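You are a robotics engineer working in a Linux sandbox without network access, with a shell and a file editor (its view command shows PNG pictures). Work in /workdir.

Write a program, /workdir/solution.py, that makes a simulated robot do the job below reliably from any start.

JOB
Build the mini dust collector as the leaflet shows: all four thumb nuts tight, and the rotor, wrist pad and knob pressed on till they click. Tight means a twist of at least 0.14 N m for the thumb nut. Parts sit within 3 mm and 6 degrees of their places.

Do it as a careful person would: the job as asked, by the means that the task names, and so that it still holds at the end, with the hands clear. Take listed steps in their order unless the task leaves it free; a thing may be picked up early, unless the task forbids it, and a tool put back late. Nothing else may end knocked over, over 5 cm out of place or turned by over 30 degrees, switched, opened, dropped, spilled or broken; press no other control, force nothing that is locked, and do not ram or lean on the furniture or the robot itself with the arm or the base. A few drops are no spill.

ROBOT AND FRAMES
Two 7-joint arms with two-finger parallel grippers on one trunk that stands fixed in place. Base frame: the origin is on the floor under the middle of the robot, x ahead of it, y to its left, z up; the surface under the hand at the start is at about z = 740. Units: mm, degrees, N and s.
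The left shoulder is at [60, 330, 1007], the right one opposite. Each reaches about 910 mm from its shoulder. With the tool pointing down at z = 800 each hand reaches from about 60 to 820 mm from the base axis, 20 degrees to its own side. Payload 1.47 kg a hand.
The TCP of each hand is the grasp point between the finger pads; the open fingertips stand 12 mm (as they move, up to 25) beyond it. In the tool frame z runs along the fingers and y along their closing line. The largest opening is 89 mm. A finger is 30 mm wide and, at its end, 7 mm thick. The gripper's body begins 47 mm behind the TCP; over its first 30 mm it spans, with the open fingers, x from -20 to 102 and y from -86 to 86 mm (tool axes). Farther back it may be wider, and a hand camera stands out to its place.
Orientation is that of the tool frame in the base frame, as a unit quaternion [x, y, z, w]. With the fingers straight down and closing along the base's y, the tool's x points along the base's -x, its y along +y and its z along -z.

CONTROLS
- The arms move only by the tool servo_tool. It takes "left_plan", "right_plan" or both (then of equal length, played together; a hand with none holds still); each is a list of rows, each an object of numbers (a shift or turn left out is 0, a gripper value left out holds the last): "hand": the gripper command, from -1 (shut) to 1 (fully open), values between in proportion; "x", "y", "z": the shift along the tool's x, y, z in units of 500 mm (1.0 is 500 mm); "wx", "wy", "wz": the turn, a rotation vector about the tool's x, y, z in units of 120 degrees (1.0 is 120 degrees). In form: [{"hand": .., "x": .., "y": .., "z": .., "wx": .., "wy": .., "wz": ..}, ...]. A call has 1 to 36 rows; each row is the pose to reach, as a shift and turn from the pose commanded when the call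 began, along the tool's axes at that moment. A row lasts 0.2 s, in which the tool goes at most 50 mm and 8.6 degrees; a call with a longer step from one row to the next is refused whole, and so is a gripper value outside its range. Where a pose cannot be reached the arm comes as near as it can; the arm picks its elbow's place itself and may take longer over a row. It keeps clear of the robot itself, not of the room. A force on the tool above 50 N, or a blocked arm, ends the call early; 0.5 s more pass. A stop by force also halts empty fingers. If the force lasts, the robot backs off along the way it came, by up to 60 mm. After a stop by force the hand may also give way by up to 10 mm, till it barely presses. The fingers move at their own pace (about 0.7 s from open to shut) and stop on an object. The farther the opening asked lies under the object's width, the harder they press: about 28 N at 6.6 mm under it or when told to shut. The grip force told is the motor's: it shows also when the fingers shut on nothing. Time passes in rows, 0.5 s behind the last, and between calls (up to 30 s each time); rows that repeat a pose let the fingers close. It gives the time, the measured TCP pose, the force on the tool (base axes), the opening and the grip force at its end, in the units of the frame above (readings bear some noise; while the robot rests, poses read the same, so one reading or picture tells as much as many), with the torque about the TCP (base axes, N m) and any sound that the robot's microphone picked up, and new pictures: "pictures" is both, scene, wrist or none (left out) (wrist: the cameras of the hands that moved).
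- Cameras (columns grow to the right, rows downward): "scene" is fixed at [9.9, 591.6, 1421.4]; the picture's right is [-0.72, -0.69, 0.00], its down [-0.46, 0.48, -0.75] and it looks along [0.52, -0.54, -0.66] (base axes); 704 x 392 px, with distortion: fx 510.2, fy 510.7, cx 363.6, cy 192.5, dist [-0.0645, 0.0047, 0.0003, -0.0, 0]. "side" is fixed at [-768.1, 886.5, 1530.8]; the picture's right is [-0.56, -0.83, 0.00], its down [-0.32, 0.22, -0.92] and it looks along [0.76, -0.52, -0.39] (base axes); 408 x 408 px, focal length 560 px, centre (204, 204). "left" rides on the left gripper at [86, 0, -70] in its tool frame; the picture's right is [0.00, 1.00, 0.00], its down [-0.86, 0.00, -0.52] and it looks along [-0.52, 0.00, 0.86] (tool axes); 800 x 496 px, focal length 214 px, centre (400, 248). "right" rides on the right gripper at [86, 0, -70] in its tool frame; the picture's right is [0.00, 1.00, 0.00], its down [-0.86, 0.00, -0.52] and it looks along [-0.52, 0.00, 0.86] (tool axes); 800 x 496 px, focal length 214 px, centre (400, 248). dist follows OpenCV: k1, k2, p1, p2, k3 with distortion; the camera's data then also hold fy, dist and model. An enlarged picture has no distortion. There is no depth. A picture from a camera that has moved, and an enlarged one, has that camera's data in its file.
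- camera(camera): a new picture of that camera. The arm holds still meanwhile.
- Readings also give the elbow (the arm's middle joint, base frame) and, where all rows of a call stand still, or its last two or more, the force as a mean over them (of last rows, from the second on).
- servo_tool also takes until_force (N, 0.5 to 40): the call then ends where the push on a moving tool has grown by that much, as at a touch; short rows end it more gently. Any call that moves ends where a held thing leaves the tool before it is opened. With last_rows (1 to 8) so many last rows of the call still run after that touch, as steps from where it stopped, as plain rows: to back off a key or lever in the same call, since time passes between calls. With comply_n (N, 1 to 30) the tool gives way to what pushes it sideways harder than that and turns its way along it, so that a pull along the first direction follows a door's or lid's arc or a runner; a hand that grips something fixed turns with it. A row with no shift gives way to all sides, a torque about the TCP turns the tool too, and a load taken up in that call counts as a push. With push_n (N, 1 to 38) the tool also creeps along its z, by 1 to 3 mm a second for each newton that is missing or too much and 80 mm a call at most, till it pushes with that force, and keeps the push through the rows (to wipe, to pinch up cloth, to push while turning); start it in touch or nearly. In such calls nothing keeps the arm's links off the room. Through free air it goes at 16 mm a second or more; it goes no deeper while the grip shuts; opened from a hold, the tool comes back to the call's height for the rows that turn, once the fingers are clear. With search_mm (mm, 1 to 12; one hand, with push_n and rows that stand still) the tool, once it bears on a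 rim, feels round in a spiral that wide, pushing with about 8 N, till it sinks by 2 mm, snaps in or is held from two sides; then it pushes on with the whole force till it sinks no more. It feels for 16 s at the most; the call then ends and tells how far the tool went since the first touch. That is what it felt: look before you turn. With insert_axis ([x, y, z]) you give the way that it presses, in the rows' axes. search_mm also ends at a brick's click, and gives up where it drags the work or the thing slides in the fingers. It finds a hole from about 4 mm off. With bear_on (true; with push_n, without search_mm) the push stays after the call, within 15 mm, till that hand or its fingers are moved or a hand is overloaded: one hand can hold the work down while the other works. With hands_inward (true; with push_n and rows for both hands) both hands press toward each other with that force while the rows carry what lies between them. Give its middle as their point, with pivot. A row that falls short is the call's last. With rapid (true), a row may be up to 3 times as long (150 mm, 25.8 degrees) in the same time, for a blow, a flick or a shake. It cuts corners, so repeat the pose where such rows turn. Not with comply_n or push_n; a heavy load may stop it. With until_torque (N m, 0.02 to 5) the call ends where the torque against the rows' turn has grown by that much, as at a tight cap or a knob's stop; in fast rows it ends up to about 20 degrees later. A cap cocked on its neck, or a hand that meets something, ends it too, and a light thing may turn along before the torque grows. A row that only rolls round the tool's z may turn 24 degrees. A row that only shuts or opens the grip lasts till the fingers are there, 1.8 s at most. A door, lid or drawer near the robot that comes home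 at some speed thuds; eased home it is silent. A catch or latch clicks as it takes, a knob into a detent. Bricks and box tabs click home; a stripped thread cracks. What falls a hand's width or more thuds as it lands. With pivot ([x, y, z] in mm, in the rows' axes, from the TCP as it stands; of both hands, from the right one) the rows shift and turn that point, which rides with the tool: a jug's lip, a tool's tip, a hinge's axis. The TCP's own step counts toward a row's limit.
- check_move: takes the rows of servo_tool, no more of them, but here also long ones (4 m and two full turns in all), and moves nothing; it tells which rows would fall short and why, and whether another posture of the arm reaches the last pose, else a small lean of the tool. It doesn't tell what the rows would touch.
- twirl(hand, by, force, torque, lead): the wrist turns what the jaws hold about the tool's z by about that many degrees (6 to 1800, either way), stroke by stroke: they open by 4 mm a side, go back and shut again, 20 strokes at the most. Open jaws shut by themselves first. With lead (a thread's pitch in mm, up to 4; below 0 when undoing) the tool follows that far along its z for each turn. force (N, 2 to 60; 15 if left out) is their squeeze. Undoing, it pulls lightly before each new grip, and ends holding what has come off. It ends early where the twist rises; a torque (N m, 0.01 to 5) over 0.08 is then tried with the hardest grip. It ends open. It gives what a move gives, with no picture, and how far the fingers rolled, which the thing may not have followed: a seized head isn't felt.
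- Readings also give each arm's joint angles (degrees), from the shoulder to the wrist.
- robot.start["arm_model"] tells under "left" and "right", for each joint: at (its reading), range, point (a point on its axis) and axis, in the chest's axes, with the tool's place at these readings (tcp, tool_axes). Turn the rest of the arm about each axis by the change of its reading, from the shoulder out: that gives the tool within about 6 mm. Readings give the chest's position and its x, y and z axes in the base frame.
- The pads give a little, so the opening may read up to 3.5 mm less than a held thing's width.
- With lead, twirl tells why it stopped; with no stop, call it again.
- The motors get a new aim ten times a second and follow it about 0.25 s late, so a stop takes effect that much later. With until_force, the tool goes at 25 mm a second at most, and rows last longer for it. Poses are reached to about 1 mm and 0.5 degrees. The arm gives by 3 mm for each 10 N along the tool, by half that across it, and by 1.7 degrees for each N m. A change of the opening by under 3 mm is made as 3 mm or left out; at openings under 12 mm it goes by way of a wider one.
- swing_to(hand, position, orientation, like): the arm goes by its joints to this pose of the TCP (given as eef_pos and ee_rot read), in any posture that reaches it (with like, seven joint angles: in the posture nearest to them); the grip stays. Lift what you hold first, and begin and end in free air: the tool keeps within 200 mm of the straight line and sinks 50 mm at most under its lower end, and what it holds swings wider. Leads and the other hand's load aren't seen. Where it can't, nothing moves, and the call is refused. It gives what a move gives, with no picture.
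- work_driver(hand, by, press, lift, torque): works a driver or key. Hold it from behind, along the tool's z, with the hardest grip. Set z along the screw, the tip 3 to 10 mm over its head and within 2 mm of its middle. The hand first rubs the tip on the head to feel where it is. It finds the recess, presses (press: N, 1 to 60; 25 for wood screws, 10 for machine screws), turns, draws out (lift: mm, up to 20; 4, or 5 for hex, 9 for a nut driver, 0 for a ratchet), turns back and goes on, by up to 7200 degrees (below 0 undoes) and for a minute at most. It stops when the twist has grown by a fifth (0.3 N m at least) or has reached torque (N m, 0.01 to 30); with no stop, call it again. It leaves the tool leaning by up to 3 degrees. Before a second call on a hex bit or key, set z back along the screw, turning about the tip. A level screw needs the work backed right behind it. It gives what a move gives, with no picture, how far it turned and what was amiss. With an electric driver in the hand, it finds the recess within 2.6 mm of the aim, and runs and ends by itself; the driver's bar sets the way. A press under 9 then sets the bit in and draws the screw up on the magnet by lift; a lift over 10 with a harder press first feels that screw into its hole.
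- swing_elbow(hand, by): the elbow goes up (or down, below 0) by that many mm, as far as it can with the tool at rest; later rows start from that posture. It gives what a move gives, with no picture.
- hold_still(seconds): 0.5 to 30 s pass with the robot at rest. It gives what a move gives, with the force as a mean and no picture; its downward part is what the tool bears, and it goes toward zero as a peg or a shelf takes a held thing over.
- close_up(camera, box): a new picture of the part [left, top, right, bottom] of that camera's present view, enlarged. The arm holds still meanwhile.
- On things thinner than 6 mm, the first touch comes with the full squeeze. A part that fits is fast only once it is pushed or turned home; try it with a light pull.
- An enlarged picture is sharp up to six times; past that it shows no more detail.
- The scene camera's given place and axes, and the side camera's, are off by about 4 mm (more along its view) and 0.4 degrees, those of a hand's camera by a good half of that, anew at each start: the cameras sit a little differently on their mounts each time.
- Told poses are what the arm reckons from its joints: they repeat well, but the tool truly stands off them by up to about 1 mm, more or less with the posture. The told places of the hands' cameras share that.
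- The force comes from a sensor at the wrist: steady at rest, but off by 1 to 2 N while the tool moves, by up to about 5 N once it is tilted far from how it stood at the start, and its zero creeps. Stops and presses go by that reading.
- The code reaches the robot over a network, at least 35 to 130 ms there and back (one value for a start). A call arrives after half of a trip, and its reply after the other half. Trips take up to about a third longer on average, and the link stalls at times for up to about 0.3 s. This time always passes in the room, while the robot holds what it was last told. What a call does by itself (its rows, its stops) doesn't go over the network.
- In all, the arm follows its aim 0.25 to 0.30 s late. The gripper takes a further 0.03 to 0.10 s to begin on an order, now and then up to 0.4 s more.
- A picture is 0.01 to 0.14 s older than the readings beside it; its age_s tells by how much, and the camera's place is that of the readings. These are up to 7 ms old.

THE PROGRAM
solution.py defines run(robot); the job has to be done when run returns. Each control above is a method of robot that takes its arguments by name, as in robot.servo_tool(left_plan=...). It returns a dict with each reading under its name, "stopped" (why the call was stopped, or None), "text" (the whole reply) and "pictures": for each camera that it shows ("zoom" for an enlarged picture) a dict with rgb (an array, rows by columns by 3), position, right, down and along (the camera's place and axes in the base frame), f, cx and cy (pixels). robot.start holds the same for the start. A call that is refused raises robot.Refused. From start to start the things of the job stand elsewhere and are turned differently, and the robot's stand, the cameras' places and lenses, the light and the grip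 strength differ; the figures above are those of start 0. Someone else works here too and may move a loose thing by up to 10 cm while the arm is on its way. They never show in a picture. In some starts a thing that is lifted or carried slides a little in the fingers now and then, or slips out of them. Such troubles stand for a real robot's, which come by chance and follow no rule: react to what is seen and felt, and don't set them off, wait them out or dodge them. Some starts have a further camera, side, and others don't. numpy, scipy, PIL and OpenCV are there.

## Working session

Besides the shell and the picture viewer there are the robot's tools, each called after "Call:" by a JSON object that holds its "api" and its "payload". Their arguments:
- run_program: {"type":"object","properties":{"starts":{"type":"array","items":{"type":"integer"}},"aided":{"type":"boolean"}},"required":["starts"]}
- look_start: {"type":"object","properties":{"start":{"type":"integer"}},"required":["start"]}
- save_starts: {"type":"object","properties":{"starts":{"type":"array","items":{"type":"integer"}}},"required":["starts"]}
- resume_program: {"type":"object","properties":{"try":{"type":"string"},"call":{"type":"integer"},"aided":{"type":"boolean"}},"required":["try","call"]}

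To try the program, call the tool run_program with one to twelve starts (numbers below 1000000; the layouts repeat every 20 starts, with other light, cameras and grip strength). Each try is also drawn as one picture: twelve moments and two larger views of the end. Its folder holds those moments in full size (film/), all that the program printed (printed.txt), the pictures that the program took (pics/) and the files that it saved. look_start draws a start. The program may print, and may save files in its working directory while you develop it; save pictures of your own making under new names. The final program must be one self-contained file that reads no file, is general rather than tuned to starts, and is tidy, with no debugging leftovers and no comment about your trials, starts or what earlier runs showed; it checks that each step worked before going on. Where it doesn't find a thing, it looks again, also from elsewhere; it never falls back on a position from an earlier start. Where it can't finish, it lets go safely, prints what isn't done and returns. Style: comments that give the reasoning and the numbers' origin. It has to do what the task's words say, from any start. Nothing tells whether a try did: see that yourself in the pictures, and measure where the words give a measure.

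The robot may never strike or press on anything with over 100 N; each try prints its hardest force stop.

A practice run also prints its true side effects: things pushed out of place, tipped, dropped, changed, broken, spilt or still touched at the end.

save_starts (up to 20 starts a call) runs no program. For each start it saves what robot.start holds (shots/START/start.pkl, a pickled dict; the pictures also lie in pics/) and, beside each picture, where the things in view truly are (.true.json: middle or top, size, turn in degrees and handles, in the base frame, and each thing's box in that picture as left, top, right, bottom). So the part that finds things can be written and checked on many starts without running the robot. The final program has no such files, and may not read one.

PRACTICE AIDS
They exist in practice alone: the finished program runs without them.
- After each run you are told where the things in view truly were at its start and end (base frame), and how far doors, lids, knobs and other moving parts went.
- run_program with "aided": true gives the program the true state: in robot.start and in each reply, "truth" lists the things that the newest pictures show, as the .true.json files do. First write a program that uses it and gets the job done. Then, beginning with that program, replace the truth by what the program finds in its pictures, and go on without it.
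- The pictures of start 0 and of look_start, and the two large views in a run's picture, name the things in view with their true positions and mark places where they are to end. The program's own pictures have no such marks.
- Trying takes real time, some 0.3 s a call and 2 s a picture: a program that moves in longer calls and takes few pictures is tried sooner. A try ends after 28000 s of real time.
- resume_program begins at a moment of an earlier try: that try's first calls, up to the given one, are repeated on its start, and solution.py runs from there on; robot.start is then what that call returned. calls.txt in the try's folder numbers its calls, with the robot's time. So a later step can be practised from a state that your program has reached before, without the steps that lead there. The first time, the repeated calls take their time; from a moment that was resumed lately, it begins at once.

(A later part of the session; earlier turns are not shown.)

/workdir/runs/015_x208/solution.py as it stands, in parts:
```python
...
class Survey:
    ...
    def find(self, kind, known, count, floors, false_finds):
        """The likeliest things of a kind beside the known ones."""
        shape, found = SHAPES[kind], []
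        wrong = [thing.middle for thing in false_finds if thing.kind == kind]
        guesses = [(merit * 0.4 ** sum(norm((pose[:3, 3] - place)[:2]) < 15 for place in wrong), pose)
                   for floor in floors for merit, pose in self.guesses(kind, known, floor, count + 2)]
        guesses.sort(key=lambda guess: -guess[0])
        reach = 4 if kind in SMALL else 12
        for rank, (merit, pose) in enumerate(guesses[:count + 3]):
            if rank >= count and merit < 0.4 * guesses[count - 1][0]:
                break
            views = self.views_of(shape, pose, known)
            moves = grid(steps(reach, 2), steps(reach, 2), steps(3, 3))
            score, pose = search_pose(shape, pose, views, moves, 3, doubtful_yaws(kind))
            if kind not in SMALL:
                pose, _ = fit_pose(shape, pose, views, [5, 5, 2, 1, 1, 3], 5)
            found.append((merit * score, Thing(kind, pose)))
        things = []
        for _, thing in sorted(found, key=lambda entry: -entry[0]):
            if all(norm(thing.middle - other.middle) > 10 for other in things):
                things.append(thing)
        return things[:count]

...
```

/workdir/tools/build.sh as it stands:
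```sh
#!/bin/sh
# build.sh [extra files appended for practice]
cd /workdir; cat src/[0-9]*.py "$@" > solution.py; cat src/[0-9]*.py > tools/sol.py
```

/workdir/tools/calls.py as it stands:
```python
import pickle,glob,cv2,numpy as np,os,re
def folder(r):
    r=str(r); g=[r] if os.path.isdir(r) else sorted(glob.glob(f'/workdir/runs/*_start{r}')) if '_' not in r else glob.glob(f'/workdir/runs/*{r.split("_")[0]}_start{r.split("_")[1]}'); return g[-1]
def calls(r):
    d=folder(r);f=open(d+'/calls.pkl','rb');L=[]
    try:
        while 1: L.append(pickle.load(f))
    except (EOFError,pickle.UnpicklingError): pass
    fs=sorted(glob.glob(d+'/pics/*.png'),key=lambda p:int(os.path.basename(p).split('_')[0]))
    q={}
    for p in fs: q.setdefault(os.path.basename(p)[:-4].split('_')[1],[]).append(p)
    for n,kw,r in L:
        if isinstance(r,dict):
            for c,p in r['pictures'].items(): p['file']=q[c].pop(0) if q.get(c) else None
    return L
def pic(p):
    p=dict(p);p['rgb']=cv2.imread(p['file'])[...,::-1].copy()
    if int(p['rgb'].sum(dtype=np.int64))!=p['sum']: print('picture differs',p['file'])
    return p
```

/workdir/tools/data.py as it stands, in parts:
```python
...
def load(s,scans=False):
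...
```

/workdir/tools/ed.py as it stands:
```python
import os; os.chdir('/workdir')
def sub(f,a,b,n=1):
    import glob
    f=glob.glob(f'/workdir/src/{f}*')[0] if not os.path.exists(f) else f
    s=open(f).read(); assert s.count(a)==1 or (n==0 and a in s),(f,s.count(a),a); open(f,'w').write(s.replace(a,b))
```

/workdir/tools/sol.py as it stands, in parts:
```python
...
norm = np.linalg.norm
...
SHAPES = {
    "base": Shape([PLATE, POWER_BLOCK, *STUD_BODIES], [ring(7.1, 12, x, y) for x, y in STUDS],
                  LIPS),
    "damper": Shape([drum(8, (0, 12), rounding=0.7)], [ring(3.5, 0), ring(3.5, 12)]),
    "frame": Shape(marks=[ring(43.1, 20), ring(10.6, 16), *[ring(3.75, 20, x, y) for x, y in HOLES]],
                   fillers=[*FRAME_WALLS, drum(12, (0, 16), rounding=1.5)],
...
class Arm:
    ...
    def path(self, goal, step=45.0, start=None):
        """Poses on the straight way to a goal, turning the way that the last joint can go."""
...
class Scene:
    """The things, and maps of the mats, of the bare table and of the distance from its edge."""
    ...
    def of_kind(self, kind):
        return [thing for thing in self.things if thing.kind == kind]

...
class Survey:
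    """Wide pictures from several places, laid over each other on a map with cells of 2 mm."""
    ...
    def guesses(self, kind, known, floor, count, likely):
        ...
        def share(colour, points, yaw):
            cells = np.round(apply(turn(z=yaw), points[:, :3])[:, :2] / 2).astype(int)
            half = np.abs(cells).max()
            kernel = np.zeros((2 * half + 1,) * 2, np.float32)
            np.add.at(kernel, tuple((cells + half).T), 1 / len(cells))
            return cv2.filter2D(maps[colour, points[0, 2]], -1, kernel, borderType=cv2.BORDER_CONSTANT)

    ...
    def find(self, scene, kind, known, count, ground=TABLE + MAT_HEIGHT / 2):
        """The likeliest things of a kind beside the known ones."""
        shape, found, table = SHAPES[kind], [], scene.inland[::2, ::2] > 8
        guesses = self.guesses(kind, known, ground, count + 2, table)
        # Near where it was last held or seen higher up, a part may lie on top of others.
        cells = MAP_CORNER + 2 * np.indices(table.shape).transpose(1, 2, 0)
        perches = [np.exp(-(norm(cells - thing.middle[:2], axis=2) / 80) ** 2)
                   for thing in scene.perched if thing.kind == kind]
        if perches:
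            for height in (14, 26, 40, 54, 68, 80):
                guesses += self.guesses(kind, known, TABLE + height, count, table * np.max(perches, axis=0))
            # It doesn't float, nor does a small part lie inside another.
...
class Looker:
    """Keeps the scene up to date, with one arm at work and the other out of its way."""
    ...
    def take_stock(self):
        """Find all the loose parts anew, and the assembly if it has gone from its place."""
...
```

View /workdir/pics/a.png

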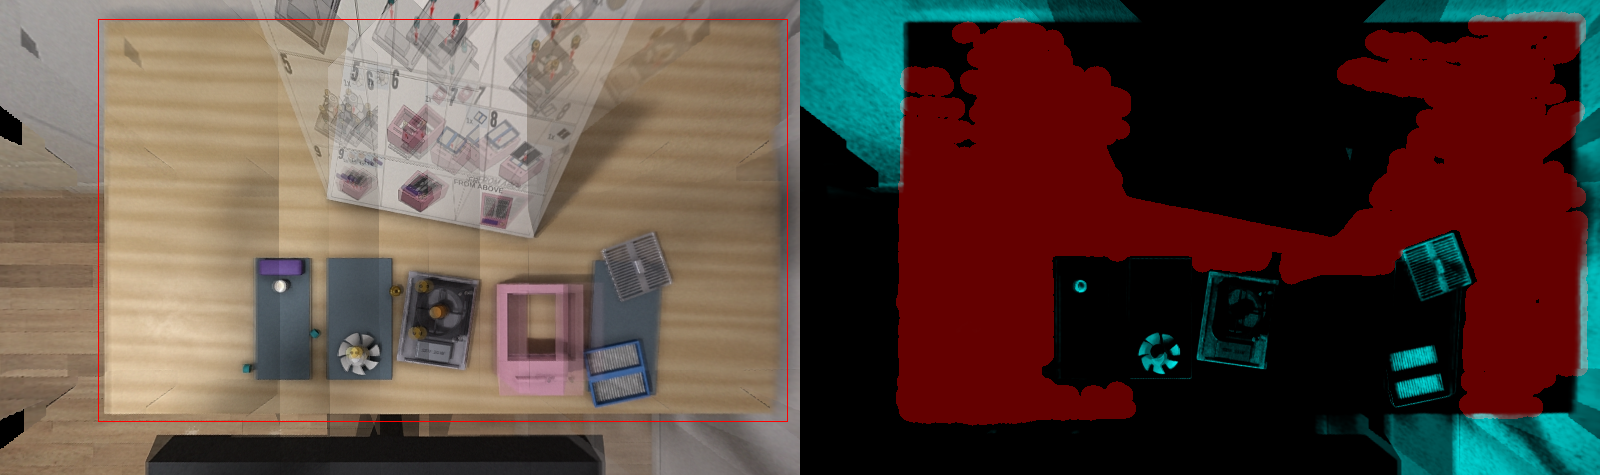

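```bash
cd /workdir && export PYTHONPATH=$PYTHONPATH:tools && python - <<'E'
from ed import *
sub('55',"kernel, borderType=cv2.BORDER_CONSTANT)","kernel, borderType=cv2.BORDER_REPLICATE)")
sub('55',"        shape, found, table = SHAPES[kind], [], scene.inland[::2, ::2] > 8\n","        shape, found = SHAPES[kind], []\n        table = scene.inland[::2, ::2] > min(shape.radius / 2, 30)\n")
E
sh tools/build.sh; python tools/t8.py '017_*23[89]' 239:1181 238:1595 239:1892 239:1972 238:1404; echo; cat tools/t2.py; cat tools/t4.py; cat tools/t6.py
```

```text
238:1404 rotor; Not found on the table: damper
238:1595 cover ('damper', [527.0, 61.0, 756.0], array([999., 999., 999.])) ('rotor', [578.0, 84.0, 774.0], array([  1., 252., -19.])) ('knob', [578.0, 336.0, 754.0], array([110., 356.,   0.]))
239:1181 nut ('rotor', [393.0, 30.0, 760.0], array([7., 4., 0.]))
239:1892 rotor; 239:1972 rotor; 
from data import *
for s in map(int,sys.argv[1:]) if sys.argv[1:] else STARTS:
    S,T=load(s);t0=time.time();sv=Survey(S);sc=Scene();o=[]
    for k in LOOKS:
        f=sv.find(k,sc.things,4 if k in('nut','damper') else 1,FLOORS if k in('knob','nut','rotor','grille') else GROUND,[]);sc.things+=f
        o.append(f"{k[:3]}{max([min([norm(x.middle-t['centre']) for x in f]+[999]) for t in T if t['kind']==k]+[0]):.0f}")
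    print(s,f'{time.time()-t0:.0f}s',*o)
from data import *
from fake import Fake
for s in map(int,sys.argv[1:]) if sys.argv[1:] else STARTS:
    sc=saved_scene(s);sc.things=[Thing(*t) for t in pickle.load(open(f'/workdir/pics/fine{s}.pkl','rb'))];L=Link(Fake(s%20));arms=[Arm(L,h) for h in('left','right')];t0=time.time()
    b=sc.of_kind('base')[0];b.built_in=True;w=plan_pull(sc,arms);o=[f'pull{w[:2].round()}'+(picks(sc,arms,b)[0].arm.side[0] if w.any() else '')];b.pose=shift(*w)@b.pose
    d=lambda p:f"{p.arm.side[0]}{p.cost:.1f}"+(f"p{p.grasp.pitch:.0f}o{p.grasp.offset}" if p.grasp.pitch or p.grasp.offset else '')+(f'({tilt_of(p.thing.pose):.0f})' if tilt_of(p.thing.pose)>8 else '')
    for st in STEPS:
        r=st.kind[:2]+':';th=sc.loose(st.kind)[0]
        for i in range(4):
            ch=[c for c in(picks(sc,arms,t) for t in sc.loose(st.kind)) if c];pl=[p for p in(plan_fitting(sc,st,c,st.pitch) for c in ch) if p]
            if pl: p=min(pl,key=lambda p:p[0].cost)[0];r+=d(p);th=p.thing;break
            try: p,rest=plan_clearing(sc,arms,st,ch)
            except Trouble as e: r+='!!'+str(e);break
            t=p.thing;r+=t.kind[:2]+d(p)+'>';P=rest@inv(p.grasp.tool);c=apply(P,t.shape.middle)
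            t.pose=P if 60<tilt_of(P)<120 else shift(*c[:2],740+6*sc.mats[tuple(np.int32(c[:2]-MAP_CORNER))].item())@turn(z=yaw_of(P))
        th.pose=sc.of_kind(st.host)[0].pose@st.seat;th.built_in=True
        if st.kind=='nut': r+=f'/{plan_stroke(sc,p.arm,apply(th.pose,(0,0,28)))[1]}'
        o.append(r)
    print(s,f'{time.time()-t0:.0f}s',*o)
"""planner stress test: a small part dropped anywhere near its way, in any stance"""
from data import *
from fake import Fake
rng=np.random.default_rng(int(sys.argv[1]));N=int(sys.argv[2]);kinds=sys.argv[3:] or['damper','nut','knob','pad']
d=lambda p:f"{p.arm.side[0]}{p.cost:.1f}"+(f"p{p.grasp.pitch:.0f}o{p.grasp.offset}d{p.grasp.overlap}w{p.grasp.width:.0f}" if p.grasp.pitch or p.grasp.offset else '')+f'({tilt_of(p.thing.pose):.0f})'
for n in range(N):
    s=int(rng.choice(STARTS));kind=kinds[n%len(kinds)]
    sc=saved_scene(s);sc.things=[Thing(*t) for t in pickle.load(open(f'/workdir/pics/fine{s}.pkl','rb'))];L=Link(Fake(s%20));arms=[Arm(L,h) for h in('left','right')];t0=time.time()
    b=sc.of_kind('base')[0];b.built_in=True;b.pose=shift(*plan_pull(sc,arms))@b.pose
    st0=[x for x in STEPS if x.kind==kind][-1]
    for st in STEPS[:STEPS.index(st0)]: th=sc.loose(st.kind)[0];th.pose=sc.of_kind(st.host)[0].pose@st.seat;th.built_in=True
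    st=st0;th=sc.loose(kind)[0];a=th.middle;g=apply(sc.of_kind(st.host)[0].pose@st.seat,(0,0,0));R=sc.relief(th);tilt=rng.choice([0,90,90,180])
    while 1:
        c=a+(g-a)*rng.random()+rng.normal(0,35,3);P=shift(c[0],c[1],0)@turn(z=rng.random()*360)@turn(x=tilt)@shift(*-th.shape.middle)
        P=raised(P,-R.headroom(apply(P,th.shape.surface),0));lo=apply(P,th.shape.surface)[:,2].min()
        if all(R.headroom(np.array([[c[0]+u,c[1]+v,lo]]),0)<.6 for u in(-3,3) for v in(-3,3)): break
    th.pose=raised(P,rng.normal(0,.4));r=f'{s} {kind} t{tilt} at {c[:2].round()} h{lo-740:.0f} w{apply(inv(b.pose),c)[:2].round()}: '
    for i in range(5):
        ch=[c for c in[picks(sc,arms,th)] if c];pl=[p for p in(plan_fitting(sc,st,c,st.pitch) for c in ch) if p and not sc.lies_on_work(th)]
        if pl: r+=d(pl[0][0]);break
        try: p,rest=plan_clearing(sc,arms,st,ch)
        except Trouble as e: r+='!!'+str(e);break
        t=p.thing;r+=(t.kind if t is not th else '')+d(p)+' > ';P=rest@inv(p.grasp.tool);c=apply(P,t.shape.middle);fl=740+6*sc.mats[tuple(np.int32(c[:2]-MAP_CORNER))].item()
        t.pose=raised(P,fl-apply(P,t.shape.surface)[:,2].min()) if tilt_of(P)>60 and not 100<tilt_of(P)<110 else (lambda Q:raised(Q,fl-apply(Q,t.shape.surface)[:,2].min()))(about(c,turn(*15*unit(np.cross(P[:3,2],[0,0,1]))))@P) if tilt_of(P)>60 else shift(*c[:2],fl)@turn(z=yaw_of(P))
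    else: r+='!!loop';pickle.dump((s,kind,[(t.kind,t.pose,t.built_in) for t in sc.things]),open('/tmp/loop.pkl','wb'))
    print(r,f'{time.time()-t0:.0f}s',flush=True)
```

```bash
cd /workdir && export PYTHONPATH=$PYTHONPATH:tools && cat > tools/t2.py <<'E'
from data import *
for d in sorted(glob.glob('/workdir/runs/01[0134]_start*')):
    S,T=load(os.path.basename(d).replace('start',''));lk=Looker.__new__(Looker);lk.scene=sc=Scene();lk.arms=[];su=Survey(S);lk.survey=lambda:su;t0=time.time();lk.take_stock()
    o=[(t['kind'],round(min([norm(x.middle-t['centre']) for x in sc.of_kind(t['kind'])]+[999]))) for t in T]
    print(d[-3:],f'{time.time()-t0:.0f}s',*[x for x in o if x[1]>(7 if x[0] not in('base',) else 30)],end='; ',flush=True)
E
(python tools/t2.py > /tmp/t2.txt 2>&1 &) ; timeout 560 python tools/t4.py | cut -c1-330; cat /tmp/t2.txt
```

```text
121 12s pull[0. 0.] da:l1.0 da:l1.0 da:l1.0 da:l4.4p15o5(39) fr:l0.8 nu:l0.7/240 nu:l0.7/240 nu:l0.7/240 nu:l0.7/240 ro:l1.1 co:l1.9 fi:r1.0 gr:r0.7 kn:l1.3 pa:l1.0
122 12s pull[-108.   19.]r da:l1.0 da:l1.0 da:l1.5 da:l3.1p15o0(34) fr:l0.8 nu:l0.7/240 nu:l0.7/240 nu:l0.7/240 nu:nul0.7>r1.0/240 ro:l1.1 co:r2.2 fi:r1.3 gr:r1.5 kn:l1.3 pa:l1.0
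123 14s pull[-118.   21.]l da:l1.0 da:l1.0 da:l2.8p0o-9 da:r5.7p-30o-11(89) fr:l0.8 nu:l0.7/240 nu:l0.7/240 nu:l0.7/240 nu:l0.7/240 ro:l1.1 co:r2.2 fi:r1.0 gr:r0.7 kn:l1.2(17) pa:l1.2
124 13s pull[-31.  26.]l da:l1.0 da:l1.0 da:l1.0 da:l3.8p0o11(26) fr:l0.8 nu:l0.7/240 nu:l0.7/240 nu:l0.7/240 nu:l0.7/240 ro:l1.1 co:r2.2 fi:r1.0 gr:r0.7 kn:l1.3 pa:l1.0
126 11s pull[-126.   34.]r da:l1.0 da:l1.5 da:l2.6p15o0(33) da:r3.4p0o11 fr:l0.9 nu:l0.7/240 nu:l0.7/240 nu:l0.7/240 nu:l0.7/240 ro:l1.1 co:r2.2 fi:r1.0 gr:r0.7 kn:l1.3 pa:l1.0
127 12s pull[-58.  16.]l da:l1.0 da:l1.0 da:l3.0p15o0(28) da:l3.1p0o11 fr:l0.8 nu:l0.7/240 nu:l0.7/240 nu:l0.7/240 nu:l0.7/240 ro:l1.2 co:r2.2 fi:r1.0 gr:r0.7 kn:l1.3(20) pa:l1.0
128 18s pull[-120.   10.]l da:l1.0 da:l1.0 da:r6.0p-30o-11(90) da:dar6.6p90o-11(90)>r1.3 fr:l0.8 nu:l0.7/240 nu:l0.7/240 nu:l0.7/240 nu:l1.9/240 ro:l1.2 co:r2.2 fi:r1.1 gr:r1.0 kn:l0.8 pa:l3.7(19)
129 12s pull[-70.   6.]l da:l1.0 da:l1.0 da:l1.0 da:l3.0p15o0(29) fr:l0.8 nu:l0.7/240 nu:l0.7/240 nu:l0.7/240 nu:l0.7/240 ro:l1.1 co:l2.0 fi:r1.0 gr:r0.7 kn:l0.8 pa:pal3.5p15o0(18)>l1.0
131 17s pull[0. 0.] da:l1.0 da:l2.2p0o-5 da:l3.0p15o0(30) da:dar6.8p90o-11(90)>l1.0 fr:l0.8 nu:l0.7/240 nu:l0.7/240 nu:l0.7/240 nu:l0.8/240 ro:l1.1 co:l1.9 fi:r1.3 gr:r1.0 kn:l1.3 pa:l1.0
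132 20s pull[-106.   28.]l da:l1.0 da:l1.0 da:l5.8p-30o-11(90) da:dal6.0p-45o-11(88)>l1.0 fr:l0.8 nu:l0.7/240 nu:l0.7/240 nu:l0.7/240 nu:l0.7/240 ro:l1.1 co:r2.2 fi:r1.1 gr:r0.7 kn:l0.8 pa:l1.0
133 10s pull[-79.  14.]l da:l1.0 da:l1.0 da:l1.0 da:l1.0 fr:l0.8 nu:l0.7/240 nu:l0.7/240 nu:l0.7/240 nu:l0.7/240 ro:l1.1 co:r2.2 fi:r1.2 gr:r0.7 kn:l0.9 pa:l2.2(13)
134 25s pull[-15.  13.]l da:l1.0 da:l1.0 da:l5.6p0o9 da:dal6.2p90o-11(89)>l1.0 fr:l0.8 nu:l0.7/240 nu:l0.7/240 nu:l0.7/240 nu:nul5.8p75o-5(90)>l0.7/240 ro:l1.2 co:l2.0 fi:r1.0 gr:r0.7 kn:l1.3 pa:l1.0
137 12s pull[-159.   14.]r da:l1.0 da:l1.0 da:l1.0 da:l6.2p-30o-11(90) fr:l1.1 nu:l0.7/240 nu:l0.7/240 nu:l0.7/240 nu:l0.7/240 ro:l1.1 co:r2.2 fi:r1.2 gr:r0.7 kn:l1.8(22) pa:pal5.3p15o0(8)>l1.0
139 23s pull[-47.  17.]l da:l2.9p15o0(27) da:r4.4p-15o-11(31) da:r6.5p-45o-11(90) da:dar6.5p90o-11(91)>l1.0 fr:l0.8 nu:l0.7/240 nu:l0.7/240 nu:l0.7/240 nu:l0.7/240 ro:l1.1 co:r2.2 fi:r1.0 gr:r0.7 kn:l1.3 pa:l1.0
123 13s; 137 13s; 121 14s; 122 13s; 124 13s; 126 14s; 127 14s; 128 14s; 129 14s; 131 14s; 132 14s; 133 14s; 134 14s; 139 14s; 200 14s; 
```

```bash
cd /workdir && export PYTHONPATH=$PYTHONPATH:tools && timeout 500 python tools/t6.py 5 32 | cut -c1-200; cat /tmp/t2.txt; grep -l "Not done" runs/014_*/printed.txt
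```

```text
132 damper t180 at [534. -30.] h9 w[-33.  21.]: l1.5(180) > l1.0(0) 4s
122 nut t0 at [654. 201.] h6 w[-323.  106.]: l1.2(0) > r1.0(0) 1s
123 knob t180 at [ 434. -135.] h79 w[ 24. -43.]: r9.5p-120o-11d5w24(180) > r6.5p90o-9d5w24(90) > l0.8(0) 12s
137 pad t90 at [627. 135.] h6 w[-152.   60.]: l7.7p90o0d3w84(90) > l2.8(0) > l1.0(0) 1s
122 damper t0 at [539. 134.] h6 w[-252.   -6.]: r1.3(0) 1s
139 nut t90 at [456.   2.] h6 w[-126.  -23.]: r6.5p-30o-9d3w22(90) > l0.7(0) 5s
139 knob t90 at [ 459. -109.] h80 w[-17.  -3.]: l7.1p75o-9d3w24(90) > l0.8(0) 3s
122 pad t0 at [501.  -1.] h6 w[-115.  -38.]: l2.8(0) > l1.5(0) 0s
133 damper t90 at [562. 216.] h20 w[-177.  -18.]: l5.7p-30o-11d4w16(90) 2s
131 nut t90 at [467. 278.] h6 w[-314.  -44.]: l5.8p-45o-5d3w22(90) > l0.7(0) 6s
129 knob t90 at [501. 152.] h6 w[-171.  -57.]: l5.3p-30o-9d5w24(90) > l0.8(0) 5s
133 pad t0 at [654. 293.] h6 w[-250.   76.]: l1.0(0) 0s
121 damper t90 at [511.  41.] h8 w[-30.  -4.]: l6.7p90o-11d4w16(90) > l1.0(0) 3s
131 nut t90 at [543.  54.] h0 w[-86.  18.]: l12.1p0o6d3w23(90) > l0.7(0) 2s
129 knob t0 at [571. 185.] h6 w[-205.   13.]: l0.8(0) 0s
137 pad t90 at [561.  79.] h6 w[-95.  -4.]: l10.4p105o11d5w84(90) > l6.5p-30o-5d5w84(90) > l1.0(0) 1s
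139 damper t90 at [385.  -0.] h21 w[-113.  -93.]: r7.3p45o11d4w16(90) 2s
128 nut t90 at [588. 243.] h6 w[-323.   28.]: r9.8p-30o-11d3w22(90) > l0.7(0) 3s
128 knob t0 at [559.  52.] h6 w[-131.   26.]: l0.8(0) 0s
123 pad t90 at [646. 116.] h0 w[-238.  155.]: r6.0p-45o0d5w84(90) > l2.8(0) > l1.0(0) 2s
121 damper t0 at [496. 195.] h6 w[-185.  -12.]: framel0.8(0) > l1.0(0) 3s
134 nut t180 at [550. 308.] h6 w[-345.   40.]: l11.6p-120o-11d0w22(180) > l5.8p-45o-5d3w22(90) > l0.7(0) 7s
126 knob t90 at [647. 195.] h6 w[-309.  111.]: l4.9p75o-5d5w24(90) > l0.8(0) 6s
121 pad t90 at [494. 236.] h6 w[-226.  -12.]: l7.2p-45o0d3w84(90) > l1.0(0) 2s
137 damper t0 at [563. 278.] h6 w[-293.   -7.]: l1.0(0) 1s
122 nut t0 at [ 584. -134.] h8 w[14. 50.]: !!there is no way to pick it up 1s
127 knob t90 at [468.  12.] h6 w[-106.  -22.]: l5.7p-30o-9d5w24(90) > l0.8(0) 3s
139 pad t180 at [548.  62.] h6 w[-200.   58.]: l11.0p-120o-11d5w84(180) > l6.9p-60o-5d5w84(90) > l1.0(0) 5s
137 damper t90 at [617. -27.] h8 w[10. 55.]: l6.5p-30o-11d3w16(90) > l1.0(0) 5s
139 nut t0 at [412. 186.] h6 w[-301.  -96.]: l0.7(0) 0s
121 knob t0 at [501. 255.] h6 w[-245.   -4.]: l0.8(0) 1s
134 pad t0 at [583. 284.] h6 w[-319.   71.]: l1.0(0) 0s
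123 13s; 137 13s; 121 14s; 122 13s; 124 13s; 126 14s; 127 14s; 128 14s; 129 14s; 131 14s; 132 14s; 133 14s; 134 14s; 139 14s; 200 14s; 215 13s; 201 13s; 202 13s; 203 13s; 207 12s; 208 12s; 211 12s; 213 13s; 214 13s; 217 13s; 219 13s; runs/014_start211/printed.txt
runs/014_start217/printed.txt
runs/014_start219/printed.txt
```

```bash
cd /workdir && sh tools/build.sh src/dev_log.py src/dev_trace.py && python -c "import solution" && df -h /workdir | tail -1
```

```text
/dev/vda        252G  5.8G   76G   8% /
```

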